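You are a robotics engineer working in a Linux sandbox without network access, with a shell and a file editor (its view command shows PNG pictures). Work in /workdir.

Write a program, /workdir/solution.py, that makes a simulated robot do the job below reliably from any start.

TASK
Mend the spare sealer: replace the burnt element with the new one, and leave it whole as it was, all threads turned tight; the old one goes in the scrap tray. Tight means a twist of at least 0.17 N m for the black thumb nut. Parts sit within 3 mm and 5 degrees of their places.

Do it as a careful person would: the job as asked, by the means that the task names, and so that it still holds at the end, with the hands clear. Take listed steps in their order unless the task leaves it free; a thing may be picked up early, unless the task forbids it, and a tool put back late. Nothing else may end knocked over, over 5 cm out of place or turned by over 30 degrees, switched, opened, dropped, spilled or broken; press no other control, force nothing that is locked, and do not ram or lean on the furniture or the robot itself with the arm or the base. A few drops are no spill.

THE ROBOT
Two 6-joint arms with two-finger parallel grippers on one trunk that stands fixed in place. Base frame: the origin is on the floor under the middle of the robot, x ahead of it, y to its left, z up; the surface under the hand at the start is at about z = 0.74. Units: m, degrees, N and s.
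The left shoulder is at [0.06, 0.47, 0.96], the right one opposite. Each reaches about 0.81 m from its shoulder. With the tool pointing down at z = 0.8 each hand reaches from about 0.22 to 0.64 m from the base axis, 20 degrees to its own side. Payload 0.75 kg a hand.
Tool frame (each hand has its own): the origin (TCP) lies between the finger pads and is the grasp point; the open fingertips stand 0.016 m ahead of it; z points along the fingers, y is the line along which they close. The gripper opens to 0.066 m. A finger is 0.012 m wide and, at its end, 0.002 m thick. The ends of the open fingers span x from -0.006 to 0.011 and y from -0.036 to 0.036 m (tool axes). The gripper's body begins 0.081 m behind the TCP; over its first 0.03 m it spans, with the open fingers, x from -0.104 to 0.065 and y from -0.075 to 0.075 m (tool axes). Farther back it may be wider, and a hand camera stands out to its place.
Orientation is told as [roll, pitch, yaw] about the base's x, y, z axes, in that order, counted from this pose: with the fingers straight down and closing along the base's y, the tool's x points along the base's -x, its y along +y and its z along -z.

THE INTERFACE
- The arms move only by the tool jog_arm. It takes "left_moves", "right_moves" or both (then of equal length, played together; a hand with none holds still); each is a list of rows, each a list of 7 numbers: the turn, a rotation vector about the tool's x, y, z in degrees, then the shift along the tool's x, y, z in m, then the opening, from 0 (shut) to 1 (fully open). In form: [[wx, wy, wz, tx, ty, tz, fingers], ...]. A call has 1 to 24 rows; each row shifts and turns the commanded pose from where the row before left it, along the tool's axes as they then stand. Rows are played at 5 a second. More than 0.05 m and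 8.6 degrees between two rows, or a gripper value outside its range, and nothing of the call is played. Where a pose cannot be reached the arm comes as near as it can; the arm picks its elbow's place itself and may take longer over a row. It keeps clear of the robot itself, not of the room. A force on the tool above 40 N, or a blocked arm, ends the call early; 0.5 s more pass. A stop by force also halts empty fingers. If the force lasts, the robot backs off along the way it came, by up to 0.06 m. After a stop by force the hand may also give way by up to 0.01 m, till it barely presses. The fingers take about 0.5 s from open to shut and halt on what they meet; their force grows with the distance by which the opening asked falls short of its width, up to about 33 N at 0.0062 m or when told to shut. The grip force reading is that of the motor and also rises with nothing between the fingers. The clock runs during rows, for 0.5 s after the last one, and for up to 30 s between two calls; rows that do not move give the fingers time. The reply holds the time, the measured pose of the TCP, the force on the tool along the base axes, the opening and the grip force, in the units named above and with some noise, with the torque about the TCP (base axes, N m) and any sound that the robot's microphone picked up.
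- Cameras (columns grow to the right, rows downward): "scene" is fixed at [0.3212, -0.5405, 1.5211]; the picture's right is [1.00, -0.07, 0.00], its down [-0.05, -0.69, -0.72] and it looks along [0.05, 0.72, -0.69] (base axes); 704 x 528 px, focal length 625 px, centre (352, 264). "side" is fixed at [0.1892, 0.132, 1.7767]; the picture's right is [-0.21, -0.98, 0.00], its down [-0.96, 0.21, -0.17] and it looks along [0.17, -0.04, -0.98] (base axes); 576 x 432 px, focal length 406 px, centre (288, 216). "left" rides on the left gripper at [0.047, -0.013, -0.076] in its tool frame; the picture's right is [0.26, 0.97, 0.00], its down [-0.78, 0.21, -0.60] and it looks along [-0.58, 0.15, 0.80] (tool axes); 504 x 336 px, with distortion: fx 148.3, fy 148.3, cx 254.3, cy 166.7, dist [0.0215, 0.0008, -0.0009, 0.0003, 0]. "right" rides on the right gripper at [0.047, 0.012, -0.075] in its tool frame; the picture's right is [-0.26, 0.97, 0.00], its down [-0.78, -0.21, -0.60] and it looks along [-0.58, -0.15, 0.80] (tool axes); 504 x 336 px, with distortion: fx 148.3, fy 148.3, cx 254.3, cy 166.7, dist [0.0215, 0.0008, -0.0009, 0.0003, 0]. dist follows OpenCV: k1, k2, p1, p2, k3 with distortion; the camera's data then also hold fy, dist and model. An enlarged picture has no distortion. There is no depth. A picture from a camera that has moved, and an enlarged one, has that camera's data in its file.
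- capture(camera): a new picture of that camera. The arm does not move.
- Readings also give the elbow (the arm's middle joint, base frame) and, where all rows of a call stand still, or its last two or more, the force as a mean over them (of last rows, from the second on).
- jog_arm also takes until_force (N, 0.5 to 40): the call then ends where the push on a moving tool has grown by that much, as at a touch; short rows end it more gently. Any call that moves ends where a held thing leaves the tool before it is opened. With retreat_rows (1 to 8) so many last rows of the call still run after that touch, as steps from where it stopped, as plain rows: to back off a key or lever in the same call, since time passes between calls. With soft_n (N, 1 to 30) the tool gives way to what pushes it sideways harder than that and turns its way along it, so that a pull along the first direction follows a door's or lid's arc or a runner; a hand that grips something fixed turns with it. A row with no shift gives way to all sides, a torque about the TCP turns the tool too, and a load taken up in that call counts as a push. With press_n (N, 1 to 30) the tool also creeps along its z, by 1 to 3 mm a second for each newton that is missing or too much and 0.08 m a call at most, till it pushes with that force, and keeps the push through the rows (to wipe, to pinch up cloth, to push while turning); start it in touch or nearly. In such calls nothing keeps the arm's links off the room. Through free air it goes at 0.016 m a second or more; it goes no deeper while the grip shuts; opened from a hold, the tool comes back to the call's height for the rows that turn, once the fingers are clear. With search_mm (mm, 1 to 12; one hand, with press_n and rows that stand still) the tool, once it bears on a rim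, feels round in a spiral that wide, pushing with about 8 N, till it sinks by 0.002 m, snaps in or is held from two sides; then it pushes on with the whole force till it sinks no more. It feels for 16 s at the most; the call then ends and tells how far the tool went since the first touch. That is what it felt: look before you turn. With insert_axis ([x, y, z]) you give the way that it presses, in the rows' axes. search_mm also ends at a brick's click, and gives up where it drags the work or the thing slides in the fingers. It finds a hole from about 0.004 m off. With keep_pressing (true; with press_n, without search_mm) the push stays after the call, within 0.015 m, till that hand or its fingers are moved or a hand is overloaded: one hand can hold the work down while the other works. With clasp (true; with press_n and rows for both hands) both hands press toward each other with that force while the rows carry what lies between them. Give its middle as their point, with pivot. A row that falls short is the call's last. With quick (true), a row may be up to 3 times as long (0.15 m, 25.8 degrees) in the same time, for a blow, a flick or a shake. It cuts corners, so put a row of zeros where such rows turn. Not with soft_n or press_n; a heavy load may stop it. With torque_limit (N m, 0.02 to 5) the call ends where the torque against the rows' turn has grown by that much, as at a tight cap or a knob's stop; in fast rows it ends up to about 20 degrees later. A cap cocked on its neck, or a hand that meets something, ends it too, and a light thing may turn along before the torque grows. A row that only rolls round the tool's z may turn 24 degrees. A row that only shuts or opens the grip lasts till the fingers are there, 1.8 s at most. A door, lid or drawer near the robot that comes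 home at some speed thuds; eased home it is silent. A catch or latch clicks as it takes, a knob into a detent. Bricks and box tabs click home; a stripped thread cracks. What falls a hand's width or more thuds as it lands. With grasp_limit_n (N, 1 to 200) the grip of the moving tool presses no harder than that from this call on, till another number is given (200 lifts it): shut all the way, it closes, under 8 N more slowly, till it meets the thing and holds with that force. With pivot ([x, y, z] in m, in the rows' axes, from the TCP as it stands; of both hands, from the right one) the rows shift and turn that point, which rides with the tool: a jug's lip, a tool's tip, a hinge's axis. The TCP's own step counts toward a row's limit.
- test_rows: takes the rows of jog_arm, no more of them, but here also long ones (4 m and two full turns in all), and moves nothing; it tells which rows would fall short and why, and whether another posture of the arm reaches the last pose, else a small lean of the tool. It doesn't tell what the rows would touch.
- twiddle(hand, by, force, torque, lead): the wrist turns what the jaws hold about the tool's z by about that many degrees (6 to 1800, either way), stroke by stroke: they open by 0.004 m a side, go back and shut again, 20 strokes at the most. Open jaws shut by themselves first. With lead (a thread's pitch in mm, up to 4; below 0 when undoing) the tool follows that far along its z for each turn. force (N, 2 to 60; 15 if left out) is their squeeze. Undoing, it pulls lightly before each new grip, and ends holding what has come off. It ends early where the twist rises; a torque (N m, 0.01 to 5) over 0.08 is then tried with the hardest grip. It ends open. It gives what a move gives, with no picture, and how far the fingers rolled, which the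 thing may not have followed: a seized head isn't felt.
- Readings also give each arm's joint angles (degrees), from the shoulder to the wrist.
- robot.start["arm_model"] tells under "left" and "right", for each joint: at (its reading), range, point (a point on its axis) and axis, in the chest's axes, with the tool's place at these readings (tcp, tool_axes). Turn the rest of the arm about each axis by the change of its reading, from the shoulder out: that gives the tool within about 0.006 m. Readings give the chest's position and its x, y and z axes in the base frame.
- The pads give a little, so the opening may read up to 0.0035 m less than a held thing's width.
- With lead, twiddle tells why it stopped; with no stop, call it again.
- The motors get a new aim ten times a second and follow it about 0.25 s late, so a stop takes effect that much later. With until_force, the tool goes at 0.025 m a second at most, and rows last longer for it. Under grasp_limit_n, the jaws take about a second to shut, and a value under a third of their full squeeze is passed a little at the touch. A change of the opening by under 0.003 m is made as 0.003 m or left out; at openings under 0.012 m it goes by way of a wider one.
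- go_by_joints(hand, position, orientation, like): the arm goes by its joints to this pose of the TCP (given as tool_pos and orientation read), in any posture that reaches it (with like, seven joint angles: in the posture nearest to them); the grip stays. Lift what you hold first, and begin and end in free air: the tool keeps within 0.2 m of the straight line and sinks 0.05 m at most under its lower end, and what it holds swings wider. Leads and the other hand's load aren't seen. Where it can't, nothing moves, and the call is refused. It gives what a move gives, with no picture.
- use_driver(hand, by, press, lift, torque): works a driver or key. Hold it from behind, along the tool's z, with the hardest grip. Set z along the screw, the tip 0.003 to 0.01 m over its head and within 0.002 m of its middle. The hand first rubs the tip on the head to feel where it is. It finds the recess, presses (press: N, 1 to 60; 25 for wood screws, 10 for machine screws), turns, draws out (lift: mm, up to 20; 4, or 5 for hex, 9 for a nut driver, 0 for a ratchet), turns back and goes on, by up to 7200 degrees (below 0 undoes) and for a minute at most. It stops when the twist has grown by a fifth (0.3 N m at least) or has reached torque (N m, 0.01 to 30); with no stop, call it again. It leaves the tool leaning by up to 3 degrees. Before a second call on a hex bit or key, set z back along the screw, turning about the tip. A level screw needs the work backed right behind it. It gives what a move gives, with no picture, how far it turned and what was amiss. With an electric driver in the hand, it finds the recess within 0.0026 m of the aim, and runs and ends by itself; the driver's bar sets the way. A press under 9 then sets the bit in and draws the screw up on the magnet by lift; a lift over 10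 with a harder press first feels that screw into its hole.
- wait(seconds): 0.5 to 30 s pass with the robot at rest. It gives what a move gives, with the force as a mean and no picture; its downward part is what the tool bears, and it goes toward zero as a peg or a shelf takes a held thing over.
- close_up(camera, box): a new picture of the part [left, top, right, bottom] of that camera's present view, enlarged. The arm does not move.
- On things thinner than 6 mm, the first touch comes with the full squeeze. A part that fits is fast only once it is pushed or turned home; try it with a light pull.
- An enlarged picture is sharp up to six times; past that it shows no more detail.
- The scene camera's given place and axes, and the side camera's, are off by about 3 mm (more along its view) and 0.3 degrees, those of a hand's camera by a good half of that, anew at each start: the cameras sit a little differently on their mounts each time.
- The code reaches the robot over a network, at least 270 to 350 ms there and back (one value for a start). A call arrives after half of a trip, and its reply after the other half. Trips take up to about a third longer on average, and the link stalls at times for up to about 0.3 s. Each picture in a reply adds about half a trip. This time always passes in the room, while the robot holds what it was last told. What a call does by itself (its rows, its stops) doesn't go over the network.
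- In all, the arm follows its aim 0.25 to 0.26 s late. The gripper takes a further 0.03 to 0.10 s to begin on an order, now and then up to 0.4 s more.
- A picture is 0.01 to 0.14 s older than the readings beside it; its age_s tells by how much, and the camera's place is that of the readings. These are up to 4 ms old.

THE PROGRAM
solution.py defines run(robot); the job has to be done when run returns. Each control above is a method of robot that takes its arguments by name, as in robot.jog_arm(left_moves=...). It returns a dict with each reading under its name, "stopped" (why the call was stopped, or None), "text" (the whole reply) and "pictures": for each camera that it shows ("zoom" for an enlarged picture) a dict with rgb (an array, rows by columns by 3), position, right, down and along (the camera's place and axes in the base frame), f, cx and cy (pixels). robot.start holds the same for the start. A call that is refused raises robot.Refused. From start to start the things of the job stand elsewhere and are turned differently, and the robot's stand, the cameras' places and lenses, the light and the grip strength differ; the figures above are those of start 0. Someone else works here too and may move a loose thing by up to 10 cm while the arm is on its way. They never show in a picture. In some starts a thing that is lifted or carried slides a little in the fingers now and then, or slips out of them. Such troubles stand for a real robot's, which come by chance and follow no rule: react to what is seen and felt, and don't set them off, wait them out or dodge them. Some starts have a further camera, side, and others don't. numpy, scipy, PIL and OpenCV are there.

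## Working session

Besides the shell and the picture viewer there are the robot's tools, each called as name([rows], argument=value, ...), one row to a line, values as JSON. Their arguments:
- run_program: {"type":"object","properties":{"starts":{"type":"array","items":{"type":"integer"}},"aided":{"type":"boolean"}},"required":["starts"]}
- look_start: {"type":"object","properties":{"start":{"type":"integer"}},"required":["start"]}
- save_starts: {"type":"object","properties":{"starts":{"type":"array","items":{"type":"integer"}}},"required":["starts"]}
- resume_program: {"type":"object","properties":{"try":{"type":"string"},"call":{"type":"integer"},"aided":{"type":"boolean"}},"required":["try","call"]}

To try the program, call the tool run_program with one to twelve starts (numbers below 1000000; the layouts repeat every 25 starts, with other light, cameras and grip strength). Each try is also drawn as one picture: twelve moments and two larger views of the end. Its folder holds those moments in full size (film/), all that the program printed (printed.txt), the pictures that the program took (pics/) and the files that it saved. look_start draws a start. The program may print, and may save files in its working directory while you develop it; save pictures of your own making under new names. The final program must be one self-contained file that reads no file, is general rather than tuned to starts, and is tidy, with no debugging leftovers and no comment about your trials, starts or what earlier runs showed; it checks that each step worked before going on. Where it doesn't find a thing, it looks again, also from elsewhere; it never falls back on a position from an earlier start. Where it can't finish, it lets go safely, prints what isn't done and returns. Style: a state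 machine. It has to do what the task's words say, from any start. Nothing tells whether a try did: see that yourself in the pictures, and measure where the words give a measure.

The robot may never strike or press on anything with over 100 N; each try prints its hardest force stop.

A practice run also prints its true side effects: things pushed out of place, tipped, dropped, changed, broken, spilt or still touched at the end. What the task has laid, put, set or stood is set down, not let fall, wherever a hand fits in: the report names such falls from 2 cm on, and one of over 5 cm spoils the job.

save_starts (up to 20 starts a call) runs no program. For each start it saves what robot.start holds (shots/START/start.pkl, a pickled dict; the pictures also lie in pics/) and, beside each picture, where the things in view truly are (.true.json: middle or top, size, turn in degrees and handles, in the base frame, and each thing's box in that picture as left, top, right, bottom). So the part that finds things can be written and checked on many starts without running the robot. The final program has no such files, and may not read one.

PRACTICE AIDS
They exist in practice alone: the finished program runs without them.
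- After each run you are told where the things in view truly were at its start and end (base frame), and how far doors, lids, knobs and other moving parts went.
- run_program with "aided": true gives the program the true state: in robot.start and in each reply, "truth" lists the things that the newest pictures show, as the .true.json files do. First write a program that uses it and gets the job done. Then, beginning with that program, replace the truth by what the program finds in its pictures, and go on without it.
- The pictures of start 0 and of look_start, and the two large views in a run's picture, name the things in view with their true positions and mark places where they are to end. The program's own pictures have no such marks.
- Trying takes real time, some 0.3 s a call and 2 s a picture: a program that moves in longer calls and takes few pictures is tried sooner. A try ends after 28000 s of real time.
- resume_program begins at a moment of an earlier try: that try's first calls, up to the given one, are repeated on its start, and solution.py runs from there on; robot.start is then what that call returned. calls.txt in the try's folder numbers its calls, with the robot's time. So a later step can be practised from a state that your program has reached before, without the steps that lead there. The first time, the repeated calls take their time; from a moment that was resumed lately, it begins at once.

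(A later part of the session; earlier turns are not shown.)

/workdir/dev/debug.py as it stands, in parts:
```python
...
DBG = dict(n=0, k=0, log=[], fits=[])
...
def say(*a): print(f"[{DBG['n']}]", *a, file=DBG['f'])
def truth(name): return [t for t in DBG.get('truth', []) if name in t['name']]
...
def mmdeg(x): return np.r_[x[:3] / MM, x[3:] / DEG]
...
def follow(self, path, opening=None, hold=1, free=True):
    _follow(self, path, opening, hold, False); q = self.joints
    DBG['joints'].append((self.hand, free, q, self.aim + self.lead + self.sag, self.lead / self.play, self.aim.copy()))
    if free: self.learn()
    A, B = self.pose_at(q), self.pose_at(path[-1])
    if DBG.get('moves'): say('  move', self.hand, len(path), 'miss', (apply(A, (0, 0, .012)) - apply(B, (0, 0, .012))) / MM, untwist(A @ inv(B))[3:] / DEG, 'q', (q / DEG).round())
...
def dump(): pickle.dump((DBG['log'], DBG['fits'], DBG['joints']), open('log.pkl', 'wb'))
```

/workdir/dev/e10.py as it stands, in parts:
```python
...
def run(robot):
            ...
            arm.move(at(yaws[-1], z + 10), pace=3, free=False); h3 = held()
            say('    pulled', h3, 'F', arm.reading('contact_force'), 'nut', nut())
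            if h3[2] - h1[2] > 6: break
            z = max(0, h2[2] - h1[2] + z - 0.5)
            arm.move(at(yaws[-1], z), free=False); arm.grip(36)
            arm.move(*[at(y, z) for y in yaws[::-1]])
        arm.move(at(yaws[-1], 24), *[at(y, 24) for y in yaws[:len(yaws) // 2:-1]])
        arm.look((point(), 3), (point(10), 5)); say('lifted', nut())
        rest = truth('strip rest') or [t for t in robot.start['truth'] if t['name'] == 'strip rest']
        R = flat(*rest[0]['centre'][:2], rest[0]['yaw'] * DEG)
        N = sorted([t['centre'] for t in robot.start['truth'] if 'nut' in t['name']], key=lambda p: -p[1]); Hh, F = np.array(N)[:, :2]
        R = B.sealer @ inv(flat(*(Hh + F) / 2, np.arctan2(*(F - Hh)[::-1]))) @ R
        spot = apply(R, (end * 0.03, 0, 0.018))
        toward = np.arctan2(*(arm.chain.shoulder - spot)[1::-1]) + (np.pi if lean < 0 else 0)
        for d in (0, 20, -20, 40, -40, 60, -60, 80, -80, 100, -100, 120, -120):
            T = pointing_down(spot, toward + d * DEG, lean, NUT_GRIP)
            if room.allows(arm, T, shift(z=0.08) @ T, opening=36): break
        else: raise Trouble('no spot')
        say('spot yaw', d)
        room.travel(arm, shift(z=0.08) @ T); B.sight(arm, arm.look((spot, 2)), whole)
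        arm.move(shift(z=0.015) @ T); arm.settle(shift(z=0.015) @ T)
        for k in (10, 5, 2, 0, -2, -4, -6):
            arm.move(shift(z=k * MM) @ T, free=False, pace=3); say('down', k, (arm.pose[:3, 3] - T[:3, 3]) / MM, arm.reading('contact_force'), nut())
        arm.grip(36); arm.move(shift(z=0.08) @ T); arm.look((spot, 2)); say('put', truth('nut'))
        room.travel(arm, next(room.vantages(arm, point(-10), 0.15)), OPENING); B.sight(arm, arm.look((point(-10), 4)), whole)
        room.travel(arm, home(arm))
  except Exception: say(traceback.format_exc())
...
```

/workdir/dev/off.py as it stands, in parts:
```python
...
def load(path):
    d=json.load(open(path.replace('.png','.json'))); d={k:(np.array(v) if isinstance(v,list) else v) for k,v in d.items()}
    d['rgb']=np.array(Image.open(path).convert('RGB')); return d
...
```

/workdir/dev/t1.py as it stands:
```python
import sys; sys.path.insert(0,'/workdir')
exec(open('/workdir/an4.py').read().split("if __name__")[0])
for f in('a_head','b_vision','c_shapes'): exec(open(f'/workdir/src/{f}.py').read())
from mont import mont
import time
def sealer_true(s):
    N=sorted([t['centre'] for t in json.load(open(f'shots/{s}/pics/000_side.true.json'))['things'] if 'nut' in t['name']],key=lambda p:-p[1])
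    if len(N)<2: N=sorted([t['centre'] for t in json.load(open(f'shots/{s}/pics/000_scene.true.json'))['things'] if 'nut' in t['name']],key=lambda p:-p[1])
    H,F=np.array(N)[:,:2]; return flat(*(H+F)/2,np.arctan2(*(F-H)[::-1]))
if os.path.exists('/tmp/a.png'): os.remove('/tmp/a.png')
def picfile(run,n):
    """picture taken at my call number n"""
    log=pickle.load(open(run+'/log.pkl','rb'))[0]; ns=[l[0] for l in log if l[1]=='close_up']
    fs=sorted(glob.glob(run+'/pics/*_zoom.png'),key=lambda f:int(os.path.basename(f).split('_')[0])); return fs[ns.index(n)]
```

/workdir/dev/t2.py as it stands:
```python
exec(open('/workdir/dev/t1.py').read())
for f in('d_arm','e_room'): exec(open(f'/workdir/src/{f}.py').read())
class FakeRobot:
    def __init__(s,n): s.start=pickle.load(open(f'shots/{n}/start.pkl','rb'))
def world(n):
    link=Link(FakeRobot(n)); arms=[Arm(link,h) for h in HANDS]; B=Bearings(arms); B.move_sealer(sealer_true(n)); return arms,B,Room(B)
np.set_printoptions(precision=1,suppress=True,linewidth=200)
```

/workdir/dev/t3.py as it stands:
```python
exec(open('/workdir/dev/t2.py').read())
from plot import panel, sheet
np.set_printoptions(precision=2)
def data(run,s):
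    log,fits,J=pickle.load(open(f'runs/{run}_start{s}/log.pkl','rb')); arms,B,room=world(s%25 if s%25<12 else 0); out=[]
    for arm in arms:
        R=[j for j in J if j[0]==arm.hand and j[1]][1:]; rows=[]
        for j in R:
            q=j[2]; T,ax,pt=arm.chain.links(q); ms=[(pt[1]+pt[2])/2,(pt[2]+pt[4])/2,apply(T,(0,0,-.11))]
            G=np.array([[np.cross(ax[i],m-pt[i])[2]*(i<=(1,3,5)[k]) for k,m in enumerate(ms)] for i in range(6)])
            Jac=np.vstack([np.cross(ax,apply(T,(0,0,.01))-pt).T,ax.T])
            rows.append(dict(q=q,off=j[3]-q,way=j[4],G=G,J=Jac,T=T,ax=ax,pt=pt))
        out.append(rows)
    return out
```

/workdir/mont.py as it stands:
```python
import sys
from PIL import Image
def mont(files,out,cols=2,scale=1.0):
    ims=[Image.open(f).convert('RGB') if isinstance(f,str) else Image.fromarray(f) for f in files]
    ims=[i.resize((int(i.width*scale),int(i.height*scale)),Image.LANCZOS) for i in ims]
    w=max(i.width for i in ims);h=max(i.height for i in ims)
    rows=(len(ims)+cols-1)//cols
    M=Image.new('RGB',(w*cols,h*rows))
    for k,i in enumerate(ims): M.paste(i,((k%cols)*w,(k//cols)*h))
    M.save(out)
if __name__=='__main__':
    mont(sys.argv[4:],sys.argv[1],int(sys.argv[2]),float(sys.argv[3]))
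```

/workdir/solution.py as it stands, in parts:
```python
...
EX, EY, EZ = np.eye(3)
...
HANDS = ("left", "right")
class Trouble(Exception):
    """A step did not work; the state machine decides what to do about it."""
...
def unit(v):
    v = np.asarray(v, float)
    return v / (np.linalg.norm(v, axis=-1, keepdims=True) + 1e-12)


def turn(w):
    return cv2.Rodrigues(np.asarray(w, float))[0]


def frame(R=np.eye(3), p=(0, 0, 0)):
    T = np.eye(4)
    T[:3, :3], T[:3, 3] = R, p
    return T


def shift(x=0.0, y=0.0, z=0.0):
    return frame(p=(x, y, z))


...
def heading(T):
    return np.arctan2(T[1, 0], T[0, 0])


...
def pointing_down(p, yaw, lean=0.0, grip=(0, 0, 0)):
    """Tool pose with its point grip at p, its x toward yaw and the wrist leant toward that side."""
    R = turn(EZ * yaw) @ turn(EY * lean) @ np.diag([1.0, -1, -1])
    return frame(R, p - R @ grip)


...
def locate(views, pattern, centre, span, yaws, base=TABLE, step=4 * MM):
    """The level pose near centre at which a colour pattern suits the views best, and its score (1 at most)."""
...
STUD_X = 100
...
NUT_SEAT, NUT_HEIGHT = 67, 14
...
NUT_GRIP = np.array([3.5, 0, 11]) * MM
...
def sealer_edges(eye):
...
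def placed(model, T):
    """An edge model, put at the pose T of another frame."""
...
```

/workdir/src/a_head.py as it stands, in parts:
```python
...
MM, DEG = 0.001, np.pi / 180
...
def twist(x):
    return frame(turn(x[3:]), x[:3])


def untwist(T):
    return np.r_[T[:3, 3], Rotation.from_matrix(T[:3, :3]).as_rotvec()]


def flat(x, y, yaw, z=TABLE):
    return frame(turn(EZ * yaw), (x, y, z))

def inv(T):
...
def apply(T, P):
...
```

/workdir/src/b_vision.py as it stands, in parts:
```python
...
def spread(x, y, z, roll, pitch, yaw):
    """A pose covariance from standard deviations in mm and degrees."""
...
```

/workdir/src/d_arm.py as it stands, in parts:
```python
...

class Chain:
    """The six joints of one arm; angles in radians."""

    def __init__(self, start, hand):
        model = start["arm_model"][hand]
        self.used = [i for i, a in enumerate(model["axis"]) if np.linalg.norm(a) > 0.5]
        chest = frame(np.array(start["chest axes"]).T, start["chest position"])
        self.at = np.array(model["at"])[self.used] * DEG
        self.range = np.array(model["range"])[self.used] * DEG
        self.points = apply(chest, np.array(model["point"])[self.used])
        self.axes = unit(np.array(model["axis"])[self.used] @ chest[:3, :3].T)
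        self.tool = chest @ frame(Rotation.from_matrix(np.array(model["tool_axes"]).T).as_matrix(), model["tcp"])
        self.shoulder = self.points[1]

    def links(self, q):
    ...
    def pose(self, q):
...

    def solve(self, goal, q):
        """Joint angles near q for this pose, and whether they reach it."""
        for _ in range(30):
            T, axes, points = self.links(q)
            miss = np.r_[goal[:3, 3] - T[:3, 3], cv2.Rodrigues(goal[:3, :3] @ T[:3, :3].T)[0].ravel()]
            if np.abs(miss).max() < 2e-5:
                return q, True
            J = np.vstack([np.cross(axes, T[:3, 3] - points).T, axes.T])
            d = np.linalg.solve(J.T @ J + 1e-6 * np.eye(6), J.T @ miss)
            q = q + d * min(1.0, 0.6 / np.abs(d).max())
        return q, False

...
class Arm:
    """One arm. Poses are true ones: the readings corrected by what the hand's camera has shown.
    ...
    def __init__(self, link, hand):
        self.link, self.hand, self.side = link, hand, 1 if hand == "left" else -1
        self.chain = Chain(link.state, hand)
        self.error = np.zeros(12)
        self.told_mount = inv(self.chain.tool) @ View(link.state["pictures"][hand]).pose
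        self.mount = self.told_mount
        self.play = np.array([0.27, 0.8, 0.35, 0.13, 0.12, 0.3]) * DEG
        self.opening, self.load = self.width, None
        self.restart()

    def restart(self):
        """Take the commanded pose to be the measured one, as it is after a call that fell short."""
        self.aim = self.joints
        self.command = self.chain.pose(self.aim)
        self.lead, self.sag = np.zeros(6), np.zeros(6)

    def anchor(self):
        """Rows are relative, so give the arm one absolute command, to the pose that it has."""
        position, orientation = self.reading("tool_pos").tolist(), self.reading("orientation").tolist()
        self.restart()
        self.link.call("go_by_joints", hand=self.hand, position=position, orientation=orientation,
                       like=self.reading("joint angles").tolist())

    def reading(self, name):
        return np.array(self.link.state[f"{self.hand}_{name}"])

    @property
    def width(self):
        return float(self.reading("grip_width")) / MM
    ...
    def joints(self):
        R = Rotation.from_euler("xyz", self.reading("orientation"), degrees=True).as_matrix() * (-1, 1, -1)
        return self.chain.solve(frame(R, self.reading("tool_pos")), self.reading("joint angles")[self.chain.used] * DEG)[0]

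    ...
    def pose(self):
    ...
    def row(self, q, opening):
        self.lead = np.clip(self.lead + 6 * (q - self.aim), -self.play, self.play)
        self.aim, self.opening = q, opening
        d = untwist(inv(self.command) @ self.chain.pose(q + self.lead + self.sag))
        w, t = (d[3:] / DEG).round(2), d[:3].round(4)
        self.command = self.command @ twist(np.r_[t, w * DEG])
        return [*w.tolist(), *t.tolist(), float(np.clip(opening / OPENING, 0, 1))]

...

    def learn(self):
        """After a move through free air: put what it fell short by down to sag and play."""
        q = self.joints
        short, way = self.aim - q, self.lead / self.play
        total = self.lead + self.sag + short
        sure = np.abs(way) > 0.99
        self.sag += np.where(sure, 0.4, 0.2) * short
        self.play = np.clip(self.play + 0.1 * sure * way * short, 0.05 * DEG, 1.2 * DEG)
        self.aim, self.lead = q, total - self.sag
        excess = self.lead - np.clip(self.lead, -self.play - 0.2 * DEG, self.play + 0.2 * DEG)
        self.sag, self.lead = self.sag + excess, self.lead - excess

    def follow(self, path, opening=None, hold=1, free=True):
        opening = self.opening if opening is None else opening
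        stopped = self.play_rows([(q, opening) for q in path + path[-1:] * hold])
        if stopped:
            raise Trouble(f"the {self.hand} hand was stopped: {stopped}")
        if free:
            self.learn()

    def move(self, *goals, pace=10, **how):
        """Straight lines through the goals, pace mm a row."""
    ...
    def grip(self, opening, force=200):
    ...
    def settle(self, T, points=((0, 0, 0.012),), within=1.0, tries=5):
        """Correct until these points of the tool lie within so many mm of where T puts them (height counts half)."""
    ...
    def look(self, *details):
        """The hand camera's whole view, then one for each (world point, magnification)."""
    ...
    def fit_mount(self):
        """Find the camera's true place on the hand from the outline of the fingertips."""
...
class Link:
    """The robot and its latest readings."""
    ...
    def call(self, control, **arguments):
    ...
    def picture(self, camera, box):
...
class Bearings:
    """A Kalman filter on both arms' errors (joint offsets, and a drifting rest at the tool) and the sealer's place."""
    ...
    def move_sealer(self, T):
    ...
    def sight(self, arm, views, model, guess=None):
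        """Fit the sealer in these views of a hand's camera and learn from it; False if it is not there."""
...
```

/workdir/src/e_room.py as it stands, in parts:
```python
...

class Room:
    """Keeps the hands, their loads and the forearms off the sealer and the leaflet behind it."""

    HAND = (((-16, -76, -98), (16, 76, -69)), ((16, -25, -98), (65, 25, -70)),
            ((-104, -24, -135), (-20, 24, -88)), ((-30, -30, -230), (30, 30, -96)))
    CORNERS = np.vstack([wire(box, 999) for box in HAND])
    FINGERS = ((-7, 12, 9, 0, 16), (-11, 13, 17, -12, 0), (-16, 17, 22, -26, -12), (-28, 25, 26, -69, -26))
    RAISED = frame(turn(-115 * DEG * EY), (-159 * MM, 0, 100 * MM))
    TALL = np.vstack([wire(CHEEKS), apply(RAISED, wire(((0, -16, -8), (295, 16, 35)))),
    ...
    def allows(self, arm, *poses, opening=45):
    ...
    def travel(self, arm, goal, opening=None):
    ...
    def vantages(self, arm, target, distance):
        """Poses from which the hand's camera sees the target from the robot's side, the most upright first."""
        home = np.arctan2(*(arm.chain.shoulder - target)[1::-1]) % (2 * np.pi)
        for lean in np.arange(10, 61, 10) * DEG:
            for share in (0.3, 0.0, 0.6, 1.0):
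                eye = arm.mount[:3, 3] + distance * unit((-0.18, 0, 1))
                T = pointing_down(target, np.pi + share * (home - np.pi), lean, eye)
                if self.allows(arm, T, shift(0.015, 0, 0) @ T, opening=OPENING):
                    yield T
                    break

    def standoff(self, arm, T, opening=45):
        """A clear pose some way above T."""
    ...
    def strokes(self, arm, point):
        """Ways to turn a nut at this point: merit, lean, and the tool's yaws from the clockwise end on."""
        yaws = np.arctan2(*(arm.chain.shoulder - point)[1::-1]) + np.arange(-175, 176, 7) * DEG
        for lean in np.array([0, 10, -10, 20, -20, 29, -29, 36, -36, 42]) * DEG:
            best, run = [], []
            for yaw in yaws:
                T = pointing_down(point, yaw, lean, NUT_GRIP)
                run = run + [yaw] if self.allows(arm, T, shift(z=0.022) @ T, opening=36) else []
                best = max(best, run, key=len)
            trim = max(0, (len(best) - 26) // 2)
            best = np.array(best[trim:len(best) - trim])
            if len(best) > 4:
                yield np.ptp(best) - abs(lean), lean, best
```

View /tmp/a.png

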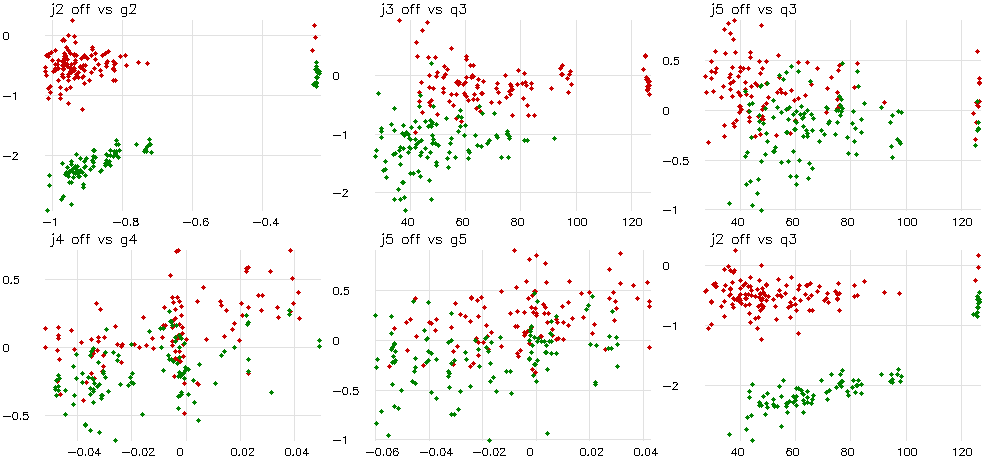

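```bash
cd /workdir && cat > /tmp/r.py <<'E'
exec(open('dev/t3.py').read())
A=[r for s in(0,1,5) for r in data('013',s)]
def feats(r,W):
    g=r['G']@W; w=r['way']
    return np.hstack([np.diag(w),np.diag(w*np.abs(g)),np.diag(g),np.eye(6)])
def fit(rows,W,prior=None,P0=None,sp=.7,sr=.18,sq=.03):
    H=np.linalg.inv(P0); b=H@prior
    for r in rows:
        Ji=np.linalg.inv(r['J']); R=Ji@spread(sp,sp,sp,sr,sr,sr)@Ji.T/DEG**2+np.diag(sq**2+(np.abs(r['way'])<.99)*1.)
        F=feats(r,W); Ri=np.linalg.inv(R); H=H+F.T@Ri@F; b=b+F.T@Ri@r['off']/DEG
    x=np.linalg.solve(H,b)
    res=np.array([r['J']@((r['off']-feats(r,W)@x*DEG)) for r in rows if (np.abs(r['way'])>.99).all()])*[1e3,1e3,1e3,57.3,57.3,57.3]
    return x,res,np.sqrt(np.diag(np.linalg.inv(H)))
P0=np.diag(np.r_[[.5]*6,[5]*6,[10]*6,[.3]*6]**2)
for W in((.5,.7,1.),(1,1,1.),(.3,.5,1.)):
    x,res,sd=fit(sum(A,[]),np.array(W),np.zeros(24),P0); print(W,len(res),res.std(0)); print(x.reshape(4,6)); 
print(sd.reshape(4,6))
W=np.array((.5,.7,1)); x0,_,_=fit(sum(A,[]),W,np.zeros(24),np.diag(np.r_[[.5]*6,[5]*6,[10]*6,[.001]*6]**2)); print(x0.reshape(4,6),_)
for a in A:
    x,res,sd=fit(a,W,x0,np.diag((np.r_[np.abs(x0[:18])*.3+.02,[.1]*6])**2)); print(len(a),res.std(0),(x-x0)[:6],(x-x0)[[7,8,13,14]],x[18:])
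E
python3 /tmp/r.py
```

```text
(0.5, 0.7, 1.0) 208 [0.71 0.64 0.81 0.15 0.13 0.16]
[[ 0.23  0.14  0.2   0.11  0.11  0.3 ]
 [ 0.    0.77  0.64 -0.04 -0.06 -0.02]
 [ 0.    1.59  0.67  5.48  3.96  0.09]
 [-0.02  0.05 -0.32  0.05  0.02 -0.01]]
(1, 1, 1.0) 208 [0.71 0.64 0.82 0.15 0.13 0.16]
[[ 0.23  0.18  0.23  0.11  0.11  0.3 ]
 [ 0.    0.6   0.51 -0.05 -0.08 -0.02]
 [ 0.    1.25  0.88  5.47  3.96  0.09]
 [-0.02 -0.03 -0.2   0.05  0.02 -0.01]]
(0.3, 0.5, 1.0) 208 [0.71 0.64 0.81 0.15 0.13 0.16]
[[ 0.23  0.12  0.18  0.11  0.11  0.3 ]
 [ 0.    0.9   0.75 -0.03 -0.05 -0.02]
 [ 0.    1.87  0.45  5.49  4.    0.09]
 [-0.02  0.11 -0.42  0.05  0.02 -0.01]]
[[ 0.01  0.05  0.1   0.02  0.02  0.01]
 [ 5.    0.06  0.27  0.63  0.65  5.  ]
 [10.    0.06  0.33  0.43  0.52 10.  ]
 [ 0.01  0.05  0.12  0.01  0.02  0.02]]
[[ 0.23  0.12  0.19  0.11  0.11  0.29]
 [ 0.    0.79  0.68 -0.16 -0.03 -0.02]
 [ 0.    1.54  1.42  4.94  3.31  0.15]
 [-0.    0.   -0.    0.    0.    0.  ]] [ 0.01  0.04  0.11  0.02  0.02  0.01  5.    0.05  0.26  0.63  0.64  5.   10.    0.01  0.03  0.38  0.43 10.    0.    0.    0.    0.    0.    0.  ]
48 [0.58 0.6  0.49 0.12 0.12 0.13] [-0.01 -0.01  0.01  0.    0.02 -0.04] [ 0.02  0.01 -0.04  0.18] [-0.01  0.01 -0.04  0.01  0.07  0.02]
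26 [0.63 0.46 0.64 0.12 0.11 0.15] [-0.03 -0.01 -0.02  0.   -0.    0.01] [-0.03 -0.1  -0.03  0.01] [-0.04  0.01 -0.01  0.04  0.01  0.02]
37 [0.66 0.84 0.66 0.15 0.13 0.19] [ 0.    0.   -0.   -0.01 -0.01  0.01] [-0.    0.    0.07 -0.27] [-0.02  0.03  0.01 -0.   -0.08 -0.02]
48 [0.77 0.65 1.34 0.15 0.14 0.14] [ 0.05 -0.01  0.01  0.   -0.03 -0.02] [ 0.    0.06  0.01 -0.1 ] [-0.01 -0.02 -0.03  0.03  0.01  0.  ]
48 [0.56 0.42 0.37 0.14 0.11 0.15] [-0.03 -0.02 -0.01 -0.03  0.01  0.03] [ 0.04 -0.04 -0.03  0.04] [-0.01  0.   -0.03  0.07  0.03 -0.02]
26 [0.57 0.55 0.39 0.15 0.15 0.1 ] [0.02 0.03 0.01 0.   0.01 0.06] [-0.04  0.01  0.1  -0.03] [-0.02  0.06  0.    0.06  0.01  0.  ]
```

```bash
cd /workdir && cat > /tmp/r.py <<'E'
exec(open('dev/t3.py').read())
from scipy.optimize import least_squares
def grav(arm,q):
    T,ax,pt=arm.chain.links(q); ms=[(pt[1]+pt[2])/2,(pt[2]+pt[4])/2,apply(T,(0,0,-.11))]
    return np.array([[np.cross(ax[i],m-pt[i])[2]*(i<=(1,3,5)[k]) for k,m in enumerate(ms)] for i in range(6)])@(.5,.7,1)
names=dict(off=(6,2.5),flex=(6,np.array([.01,2,3,10,10,.01])),back=(6,.3),mount=(6,np.array([.5,.5,.5,.2,.2,.2])),scale=(6,.02),z=(3,np.array([1,.1,.1])))
for s in(0,1,5):
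  SI=pickle.load(open(f'runs/013_start{s}/sights.pkl','rb')); arms,B,room=world(s); S0=B.sealer
  for arm in arms:
    R=[r for r in SI if r[0]==arm.hand]; G=[grav(arm,r[1]) for r in R]; qm=np.mean([r[1] for r in R],0)
    for use in(['off'],['off','flex'],['off','back'],['off','mount'],['off','scale'],['off','flex','back','mount']):
        def unpack(x):
            d={k:np.zeros(v[0]) for k,v in names.items()}; i=3
            for k in use: n,sd=names[k]; d[k]=x[i:i+n]*sd; i+=n
            return d
        def res(x,raw=False):
            d=unpack(x); S=S0@flat(x[0]*.01,x[1]*.01,x[2]*2*DEG,0); out=[]
            for r,g in zip(R,G):
                q=r[1]+(d['off']+d['flex']*g+d['back']*r[5])*DEG+d['scale']*(r[1]-qm)
                tool=arm.chain.pose(q); cam=tool@r[4]@twist(d['mount']*[MM,MM,MM,DEG,DEG,DEG]); T=inv(cam)@S
                e=untwist(inv(T)@r[2])
                if raw:
                    p=apply(inv(S)@tool,(0,0,.03)); out.append(np.r_[(e[:3]+np.cross(e[3:],p))/MM,e[3:]/DEG])
                else: out.append(np.linalg.solve(np.linalg.cholesky(2*r[3]+spread(.3,.3,.3,.1,.1,.1)),e))
            return np.array(out) if raw else np.r_[np.concatenate(out),x]
        o=least_squares(res,np.zeros(3+sum(names[k][0] for k in use)),max_nfev=8); e=res(o.x,True); d=unpack(o.x)
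        print(s,arm.hand[0],len(R),'+'.join(use),f'cost {o.cost:.0f} rms',e.std(0),*[d[k] for k in use[1:] if len(use)==2])
E
time python3 /tmp/r.py
```

```text
0 l 37 off cost 344 rms [0.94 0.7  1.35 0.43 0.47 0.32]
0 l 37 off+flex cost 300 rms [0.81 0.64 1.33 0.47 0.44 0.33] [-0.   -0.05  2.43  1.63  1.97 -0.  ]
0 l 37 off+back cost 341 rms [0.93 0.72 1.35 0.43 0.46 0.32] [ 0.   -0.   -0.01 -0.01  0.01 -0.03]
0 l 37 off+mount cost 180 rms [0.52 0.44 1.12 0.28 0.52 0.32] [-0.09  1.19  1.34  0.48 -0.04 -0.  ]
0 l 37 off+scale cost 318 rms [0.85 0.61 1.34 0.46 0.45 0.3 ] [-0.    0.    0.    0.    0.01 -0.  ]
0 l 37 off+flex+back+mount cost 173 rms [0.5  0.46 1.1  0.29 0.49 0.32]
0 r 20 off cost 236 rms [0.86 0.88 1.36 0.37 0.25 0.26]
0 r 20 off+flex cost 228 rms [0.84 0.87 1.26 0.4  0.31 0.24] [ 0.    0.22 -3.24  0.09  8.04 -0.  ]
0 r 20 off+back cost 229 rms [0.88 0.85 1.34 0.4  0.25 0.24] [ 0.02 -0.02 -0.02  0.06  0.04  0.02]
0 r 20 off+mount cost 88 rms [0.32 0.46 1.18 0.29 0.18 0.25] [ 0.88  0.78  0.95  0.28  0.19 -0.01]
0 r 20 off+scale cost 196 rms [0.73 0.95 0.9  0.36 0.25 0.18] [-0.   -0.04 -0.04  0.   -0.02  0.  ]
0 r 20 off+flex+back+mount cost 79 rms [0.33 0.43 1.1  0.31 0.2  0.24]
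1 l 30 off cost 201 rms [0.51 0.87 1.5  0.41 0.29 0.32]
1 l 30 off+flex cost 124 rms [0.67 0.86 1.12 0.43 0.3  0.37] [ 0.    0.36  4.42  0.56 -0.95  0.  ]
1 l 30 off+back cost 195 rms [0.51 0.89 1.51 0.4  0.28 0.31] [ 0.01  0.01  0.01  0.    0.02 -0.07]
1 l 30 off+mount cost 120 rms [0.62 0.78 1.17 0.39 0.44 0.28] [-0.58  0.44  1.3   0.31  0.08  0.16]
1 l 30 off+scale cost 123 rms [0.5  0.82 1.19 0.42 0.31 0.25] [-0.   -0.02 -0.02  0.    0.   -0.  ]
1 l 30 off+flex+back+mount cost 82 rms [0.51 0.57 0.89 0.34 0.28 0.35]
1 r 40 off cost 175 rms [0.54 0.58 0.96 0.37 0.3  0.16]
1 r 40 off+flex cost 166 rms [0.52 0.53 0.9  0.39 0.29 0.16] [ 0.    0.38 -1.29  1.6   2.53  0.  ]
1 r 40 off+back cost 170 rms [0.52 0.58 0.96 0.38 0.3  0.16] [ 0.01 -0.01  0.01  0.01  0.01 -0.02]
1 r 40 off+mount cost 90 rms [0.29 0.34 0.86 0.27 0.3  0.17] [0.02 0.66 1.09 0.3  0.04 0.02]
1 r 40 off+scale cost 155 rms [0.5  0.51 0.91 0.37 0.31 0.15] [-0.01 -0.    0.   -0.    0.   -0.  ]
1 r 40 off+flex+back+mount cost 87 rms [0.28 0.34 0.83 0.26 0.3  0.17]
5 l 40 off cost 247 rms [0.61 0.6  1.02 0.3  0.24 0.37]
5 l 40 off+flex cost 221 rms [0.54 0.57 0.97 0.32 0.23 0.33] [ 0.   -0.28  1.1   4.48 -3.09  0.  ]
5 l 40 off+back cost 243 rms [0.6  0.61 1.01 0.3  0.24 0.37] [-0.01  0.01 -0.    0.01 -0.    0.04]
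5 l 40 off+mount cost 98 rms [0.35 0.36 0.78 0.27 0.24 0.36] [-0.46  0.77  0.42  0.18 -0.14 -0.04]
5 l 40 off+scale cost 207 rms [0.54 0.55 0.85 0.32 0.25 0.31] [-0.   -0.01 -0.01  0.   -0.    0.  ]
5 l 40 off+flex+back+mount cost 90 rms [0.35 0.34 0.76 0.27 0.24 0.35]
5 r 20 off cost 57 rms [0.41 0.61 0.46 0.34 0.19 0.19]
5 r 20 off+flex cost 50 rms [0.32 0.54 0.41 0.37 0.23 0.17] [-0.   -0.15 -0.28  2.73  1.72  0.  ]
5 r 20 off+back cost 53 rms [0.38 0.62 0.42 0.34 0.18 0.2 ] [-0.02 -0.01  0.   -0.01  0.01 -0.03]
5 r 20 off+mount cost 32 rms [0.19 0.41 0.39 0.27 0.1  0.15] [ 0.4   0.55  0.97  0.18 -0.07 -0.14]
5 r 20 off+scale cost 44 rms [0.29 0.47 0.4  0.33 0.15 0.16] [-0.01 -0.01 -0.01 -0.   -0.   -0.  ]
5 r 20 off+flex+back+mount cost 30 rms [0.18 0.43 0.34 0.27 0.1  0.15]
real	0m40.136s
user	0m40.162s
sys	0m0.096s
```

```bash
cd /workdir && ls runs/013_start0/fit*.jpg | sed -n '6,45p' | tr '\n' ' ' | sed 's/runs.013_start0.//g'; python3 mont.py /tmp/a.png 1 1.0 runs/013_start0/fit*_29.jpg runs/013_start0/fit*_60.jpg runs/013_start0/fit*_92.jpg
```

```text
fit006_23.jpg fit007_26.jpg fit008_28.jpg fit009_31.jpg fit010_34.jpg fit011_37.jpg fit012_40.jpg fit013_43.jpg fit014_46.jpg fit015_49.jpg fit016_53.jpg fit017_57.jpg fit018_59.jpg fit019_62.jpg fit020_65.jpg fit021_68.jpg fit022_71.jpg fit023_74.jpg fit024_77.jpg fit025_80.jpg fit026_84.jpg fit027_89.jpg fit028_91.jpg fit029_94.jpg fit030_97.jpg fit031_100.jpg fit032_103.jpg fit033_106.jpg fit034_109.jpg fit035_112.jpg fit036_115.jpg fit037_120.jpg fit038_122.jpg fit039_125.jpg fit040_128.jpg fit041_131.jpg fit042_134.jpg fit043_137.jpg fit044_140.jpg fit045_143.jpg Traceback (most recent call last):
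  File "/workdir/mont.py", line 12, in <module>
    mont(sys.argv[4:],sys.argv[1],int(sys.argv[2]),float(sys.argv[3]))
    ~~~~^^^^^^^^^^^^^^^^^^^^^^^^^^^^^^^^^^^^^^^^^^^^^^^^^^^^^^^^^^^^^^
  File "/workdir/mont.py", line 4, in mont
    ims=[Image.open(f).convert('RGB') if isinstance(f,str) else Image.fromarray(f) for f in files]
         ~~~~~~~~~~^^^
    fp = builtins.open(filename, "rb")
FileNotFoundError: [Errno 2] No such file or directory: 'runs/013_start0/fit*_29.jpg'
```

View /tmp/a.png

```text
The path /tmp/a.png does not exist. Please provide a valid path.
```

```bash
cd /workdir && python3 mont.py /tmp/a.png 1 1.0 runs/013_start0/fit*_28.jpg runs/013_start0/fit*_59.jpg runs/013_start0/fit*_91.jpg
```

```text
(no output)
```

View /tmp/a.png

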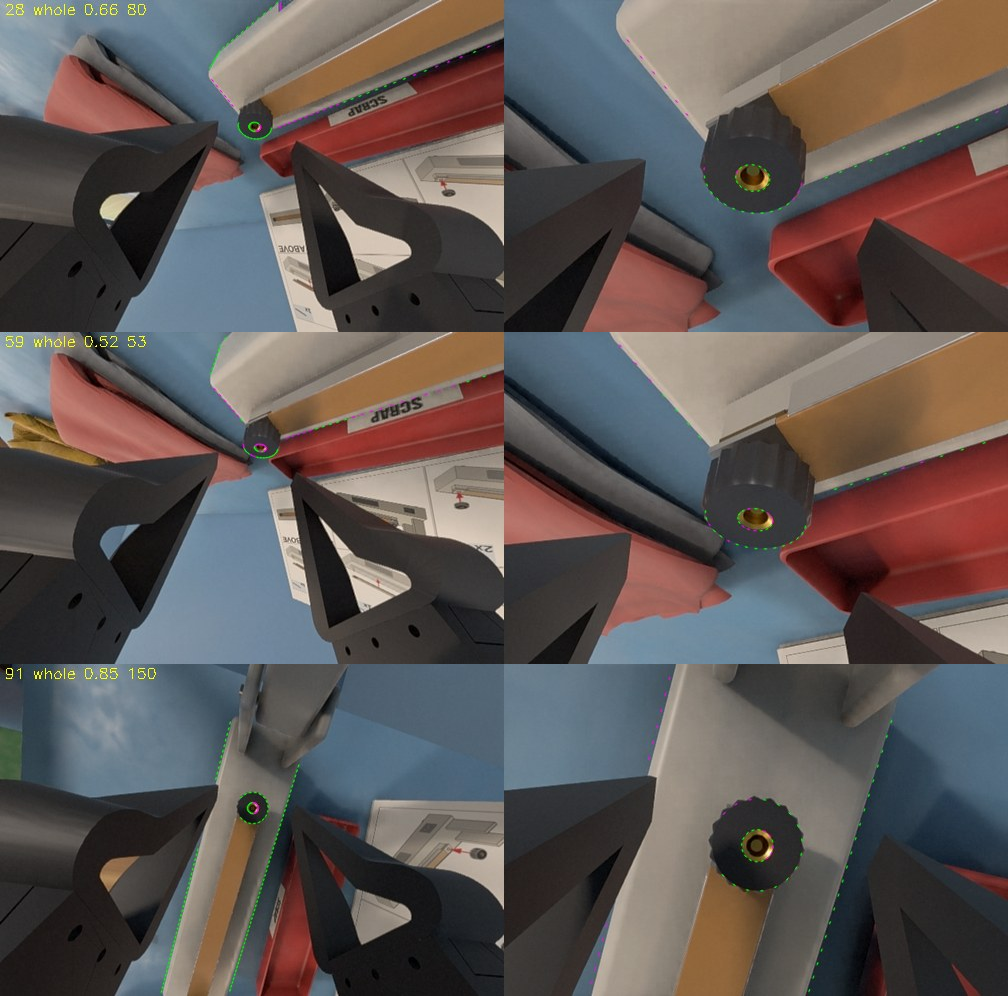

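```bash
cd /workdir && python3 - <<'E'
p='/workdir/src/d_arm.py'; s=open(p).read()
s=s.replace('''    def solve(self, goal, q):''','''    def trail(self, q):
        """By how much each joint sags under gravity, and the play that friction gives it to either side."""
        T, axes, points = self.links(q)
        masses = ((0.5, 1, (points[1] + points[2]) / 2), (0.7, 3, (points[2] + points[4]) / 2), (1.0, 5, apply(T, -0.11 * EZ)))
        load = sum(m * np.cross(axes, at - points)[:, 2] * (np.arange(6) <= last) for m, last, at in masses)
        return self.SAG * load, self.PLAY + self.DRAG * np.abs(load)

    def solve(self, goal, q):''')
s=s.replace('''    """The six joints of one arm; angles in radians."""
''','''    """The six joints of one arm; angles in radians."""

    SAG = np.array([0, 1.54, 1.42, 5.0, 3.5, 0]) * DEG
    PLAY = np.array([0.23, 0.12, 0.19, 0.11, 0.11, 0.29]) * DEG
    DRAG = np.array([0, 0.79, 0.68, 0, 0, 0]) * DEG
''')
a=s.index("        self.play = np.array([0.27"); b=s.index("    def reading(self")
s=s[:a]+'''        self.opening, self.load = self.width, None
        self.bias = np.zeros(6)
        self.anchor()

    def anchor(self):
        """Rows are relative, so give the arm one absolute command: to stay where it is."""
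        self.aim, self.way = self.joints, np.zeros(6)
        T = self.order()
        position = T[:3, 3].round(4)
        angles = Rotation.from_matrix(T[:3, :3] * (-1, 1, -1)).as_euler("xyz", degrees=True).round(1)
        self.link.call("go_by_joints", hand=self.hand, position=position.tolist(), orientation=angles.tolist(),
                       like=self.reading("joint angles").tolist())
        self.command = read_pose(position, angles)

    def order(self):
        """The command that holds the joints at their aim."""
        sag, play = self.chain.trail(self.aim)
        T = self.chain.pose(self.aim + sag + self.way * play)
        return frame(turn(self.bias[3:]) @ T[:3, :3], T[:3, 3] + self.bias[:3])

'''+s[b:]
s=s.replace('''        R = Rotation.from_euler("xyz", self.reading("orientation"), degrees=True).as_matrix() * (-1, 1, -1)
        return self.chain.solve(frame(R, self.reading("tool_pos")), self.reading("joint angles")[self.chain.used] * DEG)[0]''','''        T = read_pose(self.reading("tool_pos"), self.reading("orientation"))
        return self.chain.solve(T, self.reading("joint angles")[self.chain.used] * DEG)[0]''')
s=s.replace('''class Chain:''','''def read_pose(position, angles):
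    return frame(Rotation.from_euler("xyz", angles, degrees=True).as_matrix() * (-1, 1, -1), position)


class Chain:''')
s=s.replace('''        self.lead = np.clip(self.lead + 6 * (q - self.aim), -self.play, self.play)
        self.aim, self.opening = q, opening
        d = untwist(inv(self.command) @ self.chain.pose(q + self.lead + self.sag))''','''        self.way = np.clip(self.way + 8 * (q - self.aim) / self.chain.trail(q)[1], -1, 1)
        self.aim, self.opening = q, opening
        d = untwist(inv(self.command) @ self.order())''')
s=s.replace("                self.restart()\n","                self.anchor()\n")
a=s.index("    def learn(self"); b=s.index("    def follow(self")
s=s[:a]+'''    def learn(self):
        """After a move through free air: go on from where the joints are, and put what they missed by down to bias."""
        q = self.joints
        T, axes, points = self.chain.links(q)
        short, play = self.aim - q, self.chain.trail(q)[1]
        way = np.where(np.abs(self.way) == 1, self.way, np.clip(self.way + short / play, -1, 1))
        rest = short - (way - self.way) * play
        self.bias += 0.2 * np.r_[rest @ np.cross(axes, T[:3, 3] - points), rest @ axes]
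        self.aim, self.way = q, way

'''+s[b:]
open(p,'w').write(s)
p='/workdir/dev/debug.py'; s=open(p).read()
s=s.replace("DBG['joints'].append((self.hand, free, q, self.aim + self.lead + self.sag, self.lead / self.play, self.aim.copy()))","DBG['joints'].append((self.hand, free, q, self.chain.solve(self.command, q)[0], self.way.copy(), self.aim.copy()))")
open(p,'w').write(s)
p='/workdir/dev/t2.py'; s=open(p).read()
s=s.replace("class FakeRobot:\n","class FakeRobot:\n    def go_by_joints(s,**k): return {}\n")
open(p,'w').write(s)
p='/workdir/src/e_room.py'; s=open(p).read()
s=s.replace("""                T = pointing_down(point, yaw, lean, NUT_GRIP)
""","""                T = nut_grasp(point, yaw, lean)
""").replace('''"""Ways to turn a nut at this point:''','''"""Ways to turn a nut whose underside is at this point:''')
s=s.replace('''class Room:''','''def nut_grasp(underside, yaw, lean):
    """The tool pose that holds an upright nut with the fingertips' lowest corner 4.5 mm above its underside."""
    return pointing_down(underside + EZ * (4.5 + 4.5 * np.cos(lean) + 5 * abs(np.sin(lean))) * MM, yaw, lean, NUT_GRIP)


class Room:''')
s=s.replace("""            for share in (0.3, 0.0, 0.6, 1.0):""","""            for share in (0.3, 0.0, 0.6, 1.0, -0.5, -1.0):""")
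open(p,'w').write(s)
E
cat > dev/e12.py <<'E'
import traceback
def home(arm): return pointing_down(np.array([0.25, 0.36 * arm.side, 1.0]), np.pi)
def whole(eye):
    return np.vstack([sealer_edges(eye)] + [placed(nut_edges, shift(s * STUD_X * MM, 0, (NUT_SEAT + z) * MM))(eye) for s, z in DBG['nuts'].items()])
def run(robot):
  try:
    DBG['moves'] = 1; DBG['nuts'] = {-1: 0, 1: 0}
    link = Link(robot); arms = [Arm(link, h) for h in HANDS]; B = Bearings(arms); room = Room(B)
    for arm in arms:
        p = arm.pose[:3, 3]; arm.move(pointing_down(np.array([0.25, p[1], max(p[2], 0.98)]), np.pi), home(arm), pace=35)
    views = [link.picture(c, (0, 0) + size) for c, size in link.fixed.items()]
    S, score = locate(views, whole_sealer_pattern, (0.45, 0), (0.22, 0.35), np.arange(-135, -44, 3) * DEG); say(score, S[:2, 3], heading(S) / DEG)
    B.move_sealer(S)
    for arm in arms:
        S = B.sealer
        room.travel(arm, next(room.vantages(arm, apply(S, (0.02, 0, .05)), 0.25)))
        say('mount', arm.fit_mount(), mmdeg(untwist(arm.mount @ inv(arm.told_mount))))
        views = arm.look()
        guess, score = locate(views, whole_sealer_pattern, S[:2, 3], (0.06, 0.06), heading(S) + np.arange(-12, 13, 2) * DEG); say('guess', score, mmdeg(untwist(inv(S) @ guess)))
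        B.sight(arm, views, whole, guess)
        room.travel(arm, home(arm))
    rest = [t for t in robot.start['truth'] if t['name'] == 'strip rest']
    R = flat(*rest[0]['centre'][:2], rest[0]['yaw'] * DEG)
    N = sorted([t['centre'] for t in robot.start['truth'] if 'nut' in t['name']], key=lambda p: -p[1]); Hh, F = np.array(N)[:, :2]
    R = B.sealer @ inv(flat(*(Hh + F) / 2, np.arctan2(*(F - Hh)[::-1]))) @ R
    for end in (1, -1):
        point = lambda z=0: apply(B.sealer, (end * STUD_X * MM, 0, (NUT_SEAT + z) * MM))
        merit, lean, yaws, arm = max(((*w, arm) for arm in arms for w in room.strokes(arm, point())), key=lambda w: w[0])
        say('plan', end, arm.hand, lean / DEG, yaws[[0, -1]] / DEG)
        yaws = np.linspace(yaws[0], yaws[-1], int(np.ptp(yaws) / (6.3 * DEG)) + 2)
        at = lambda yaw, z=0: nut_grasp(point(z), yaw, lean)
        room.travel(arm, room.standoff(arm, at(yaws[-1], 22)), 38); B.sight(arm, arm.look(), whole)
        room.travel(arm, at(yaws[-1], 22)); B.sight(arm, arm.look((point(), 3)), whole)
        arm.move(*[at(y, 22) for y in yaws[::-1]], pace=20); B.sight(arm, arm.look((point(), 3)), whole)
        arm.settle(at(yaws[0], 18), within=1.5); arm.move(at(yaws[0]), pace=5); z = 0
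        def nut():
            t = min(truth('nut'), key=lambda t: np.linalg.norm(t['centre'] - point())); return t['centre'], t['yaw'], t['tilt']
        def held(): return (apply(inv(B.sealer) @ arm.pose @ inv(at(yaws[0])), point()) - apply(inv(B.sealer), point())) / MM
        turned = 0
        for stroke in range(40):
            z = DBG['nuts'][end] = min(4.8, turned * 0.8)
            B.sight(arm, arm.look((point(z), 2.5)), whole)
            arm.settle(at(yaws[0], z), within=1.2); h0 = arm.pose[:3, 3]
            arm.grip(0); h1 = arm.pose[:3, 3]; w = arm.width
            turned += np.ptp(yaws) / 2 / np.pi; pull = 5 if turned > 4.5 else 0
            arm.move(*[at(y, z + pull * k / len(yaws)) for k, y in enumerate(yaws)][1:], free=False, pace=20); h2 = (arm.pose[:3, 3] - at(yaws[-1], z)[:3, 3]) / MM
            say('stroke', stroke, f'{turned:.2f}', 'gripped', (h1 - h0) / MM, w, 'after', h2, f'rise {(h2[2] - (h1 - at(yaws[0], z)[:3, 3])[2] / MM):.1f}', 'nut before', nut())
            if h2[2] - (h1 - at(yaws[0], z)[:3, 3])[2] / MM > 2.5: break
            arm.move(at(yaws[-1], z), free=False, opening=38, hold=2)
            arm.move(*[at(y, z) for y in yaws[::-1]], pace=20)
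            B.P[24:, 24:] += np.diag([2 * MM, 2 * MM, 1 * DEG]) ** 2
        del DBG['nuts'][end]
        arm.move(at(yaws[-1], 24), pace=4)
        arm.look((point(10), 4)); say('lifted', nut())
        spot = apply(R, (end * 0.027, 0, 0.005))
        toward = np.arctan2(*(arm.chain.shoulder - spot)[1::-1]) + (np.pi if lean < 0 else 0)
        for d in (0, 20, -20, 40, -40, 60, -60, 80, -80, 100, -100, 120, -120):
            T = nut_grasp(spot, toward + d * DEG, lean)
            if room.allows(arm, T, shift(z=0.09) @ T, opening=36): break
        else: raise Trouble('no spot')
        say('spot yaw', d)
        room.travel(arm, shift(z=0.09) @ T); B.sight(arm, arm.look((spot, 2)), whole)
        arm.move(shift(z=0.015) @ T); arm.move(shift(z=-0.001) @ T, pace=3, free=False); arm.look(); say('down', [t['centre'] for t in truth('nut')])
        arm.grip(33); arm.move(shift(z=0.09) @ T); arm.look((spot, 2)); say('put', [t['centre'] for t in truth('nut') + truth('rest')])
        room.travel(arm, home(arm))
    say('NUTS OFF'); pickle.dump((B.x, B.P, [a.mount for a in arms], R), open('state.pkl', 'wb'))
    def strip_grasp(P, u, back, lean, z):
        return pointing_down(apply(P, (u * MM, 0, z * MM)), heading(P) + (np.pi if back else 0), lean, (0.004, 0, 0.0155))
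    def plan(poses):
        for lean in (0, 10, 20, 30, 38):
            for arm in arms:
                u, back = -45 * arm.side, arm.side > 0
                if all(room.allows(arm, T, shift(z=0.04) @ T) for T in [strip_grasp(P, u, back, lean * DEG, z) for P, z in poses]): return arm, u, back, lean * DEG
    D = R @ shift(0, 0.044, 0)
    arm, u, back, lean = plan([(B.sealer, 60), (D, 19)]); say('cover plan', arm.hand, u, back, lean / DEG)
    g = lambda z: strip_grasp(B.sealer, u, back, lean, z + 5 * np.sin(lean))
    stud = lambda s, z=70: apply(B.sealer, (s * STUD_X * MM, 0, z * MM)); near = -arm.side
    def shots(): return arm.look((stud(near), 4), (stud(-near), 6))
    room.travel(arm, room.standoff(arm, g(95)), 36); B.sight(arm, shots()[:1], whole)
    room.travel(arm, g(95)); B.sight(arm, shots()[:1], whole)
    arm.settle(g(75)); arm.move(g(60), pace=4); arm.settle(g(60)); B.sight(arm, shots()[:1], whole)
    arm.grip(0); say('cover width', arm.width); arm.move(g(90), pace=3); B.sight(arm, shots()[:1], whole); say(truth('cover'))
    arm.move(g(105)); arm.move(strip_grasp(D, u, back, lean, 105), pace=20); arm.move(strip_grasp(D, u, back, lean, 35)); B.sight(arm, arm.look(), whole)
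    arm.move(strip_grasp(D, u, back, lean, 18 + 5 * np.sin(lean)), pace=3, free=False); arm.look(); say(truth('cover')); arm.grip(32)
    arm.move(strip_grasp(D, u, back, lean, 105)); arm.look((D[:3, 3], 1.6)); say(truth('cover'), truth('rest'))
    say('COVER OFF')
    room.travel(arm, g(110), 66); B.sight(arm, shots()[:1], whole); arm.move(g(80)); B.sight(arm, shots()[:1], whole)
    for k, a in enumerate((arm, arms[1 - arms.index(arm)])):
        s = -a.side
        for lean, d in ((20, .12), (45, .11), (62, .11)):
            T = pointing_down(stud(s, 62), heading(B.sealer) - np.pi / 2 - a.side * 15 * DEG, (lean - 25) * DEG, a.mount[:3, 3] + d * unit((-0.4, 0, 1)))
            T = shift(z=max(0, 0.74 + .1 - T[2, 3])) @ T
            if room.allows(a, T, opening=66): room.travel(a, T, 66); B.sight(a, a.look((stud(s, 62), 4))[:1], whole)
        room.travel(a, home(a))
  except Exception: say(traceback.format_exc())
  finally: dump()
E
cat src/[a-e]_*.py dev/debug.py dev/e12.py > solution.py; python3 -c "exec(open('dev/t2.py').read()); print(world(0)[0][0].command)"
```

```text
[[-1.   0.   0.   0.3]
 [ 0.   1.  -0.   0.3]
 [-0.  -0.  -1.   1.1]
 [ 0.   0.   0.   1. ]]
```

run_program(starts=[0,4], aided=true)

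```text
start 0: the program ran to its end; ended at 1 s after 1 calls; force stops 0; side effects: none; picture: runs/014_start0/film.png
truly, at the start (base frame, m): spare sealer middle [0.456, 0.127, 0.796], turned -93.0 degrees; new element middle [0.263, 0.07, 0.758], turned -90.0 degrees; jaw cover middle [0.454, 0.102, 0.802], turned -93.0 degrees; black thumb nut middle [0.461, 0.202, 0.814], turned -93.0 degrees; black thumb nut middle [0.448, 0.002, 0.814], turned -93.0 degrees; scrap tray top [0.568, 0.077, 0.744], turned -90.0 degrees; spare sealer arm middle [0.468, 0.327, 0.985], turned to 115.0 degrees (shut 0.0, open 115.0); strip rest middle [0.307, 0.07, 0.748], turned -90.0 degrees; folded red t-shirt middle [0.448, -0.2, 0.771], turned -88.0 degrees; folded grey t-shirt middle [0.445, -0.196, 0.75], turned -91.0 degrees; scrap tray middle [0.568, 0.077, 0.753], turned -90.0 degrees; sealer leaflet middle [0.755, 0.056, 0.873], turned -82.0 degrees; yellow t-shirt middle [0.37, -0.44, 0.77], its own corners (two of the hem, then the upper outer ends) [[0.292, -0.42, 0.742], [0.359, -0.468, 0.744], [0.359, -0.526, 0.741], [0.314, -0.351, 0.741]], the middle of its top edge [0.469, -0.464, 0.749], 17% lying open
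truly, at the end (base frame, m): spare sealer middle [0.456, 0.127, 0.796], turned -93.0 degrees; new element middle [0.263, 0.07, 0.758], turned -90.0 degrees; jaw cover middle [0.454, 0.102, 0.802], turned -93.0 degrees; black thumb nut middle [0.461, 0.202, 0.814], turned -93.0 degrees; black thumb nut middle [0.448, 0.002, 0.814], turned -93.0 degrees; scrap tray top [0.568, 0.077, 0.744], turned -90.0 degrees; spare sealer arm middle [0.468, 0.327, 0.985], turned to 115.0 degrees (shut 0.0, open 115.0); strip rest middle [0.307, 0.07, 0.748], turned -90.0 degrees; folded red t-shirt middle [0.448, -0.2, 0.771], turned -88.0 degrees; folded grey t-shirt middle [0.445, -0.196, 0.75], turned -91.0 degrees; scrap tray middle [0.568, 0.077, 0.753], turned -90.0 degrees; sealer leaflet middle [0.755, 0.056, 0.873], turned -82.0 degrees; yellow t-shirt middle [0.37, -0.44, 0.77], its own corners (two of the hem, then the upper outer ends) [[0.292, -0.42, 0.742], [0.359, -0.468, 0.744], [0.359, -0.526, 0.741], [0.314, -0.351, 0.741]], the middle of its top edge [0.469, -0.464, 0.749], 17% lying open
truly, parts that move: spare sealer arm turns from 0 (shut) to 115 (open) degrees: 115 at the start, 115 to 115 on the way, 115 at the end

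start 4: the program ran to its end; ended at 1 s after 1 calls; force stops 0; side effects: none; picture: runs/014_start4/film.png
truly, at the start (base frame, m): spare sealer middle [0.476, -0.075, 0.796], turned -80.0 degrees; new element middle [0.297, -0.095, 0.758], turned -89.0 degrees; jaw cover middle [0.48, -0.1, 0.802], turned -80.0 degrees; black thumb nut middle [0.463, -0.002, 0.814], turned -80.0 degrees; black thumb nut middle [0.497, -0.199, 0.814], turned -80.0 degrees; scrap tray top [0.593, -0.093, 0.744], turned -87.0 degrees; spare sealer arm middle [0.441, 0.122, 0.985], turned to 115.0 degrees (shut 0.0, open 115.0); strip rest middle [0.341, -0.095, 0.748], turned -89.0 degrees; folded red t-shirt middle [0.486, -0.375, 0.771], turned -86.0 degrees; folded grey t-shirt middle [0.483, -0.372, 0.75], turned -88.0 degrees; scrap tray middle [0.593, -0.093, 0.753], turned -87.0 degrees
truly, at the end (base frame, m): spare sealer middle [0.476, -0.075, 0.796], turned -80.0 degrees; new element middle [0.297, -0.095, 0.758], turned -89.0 degrees; jaw cover middle [0.48, -0.1, 0.802], turned -80.0 degrees; black thumb nut middle [0.463, -0.002, 0.814], turned -80.0 degrees; black thumb nut middle [0.497, -0.199, 0.814], turned -80.0 degrees; scrap tray top [0.593, -0.093, 0.744], turned -87.0 degrees; spare sealer arm middle [0.441, 0.122, 0.985], turned to 115.0 degrees (shut 0.0, open 115.0); strip rest middle [0.341, -0.095, 0.748], turned -89.0 degrees; folded red t-shirt middle [0.486, -0.375, 0.771], turned -86.0 degrees; folded grey t-shirt middle [0.483, -0.372, 0.75], turned -88.0 degrees; scrap tray middle [0.593, -0.093, 0.753], turned -87.0 degrees
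truly, parts that move: spare sealer arm turns from 0 (shut) to 115 (open) degrees: 115 at the start, 115 to 115 on the way, 115 at the end
```

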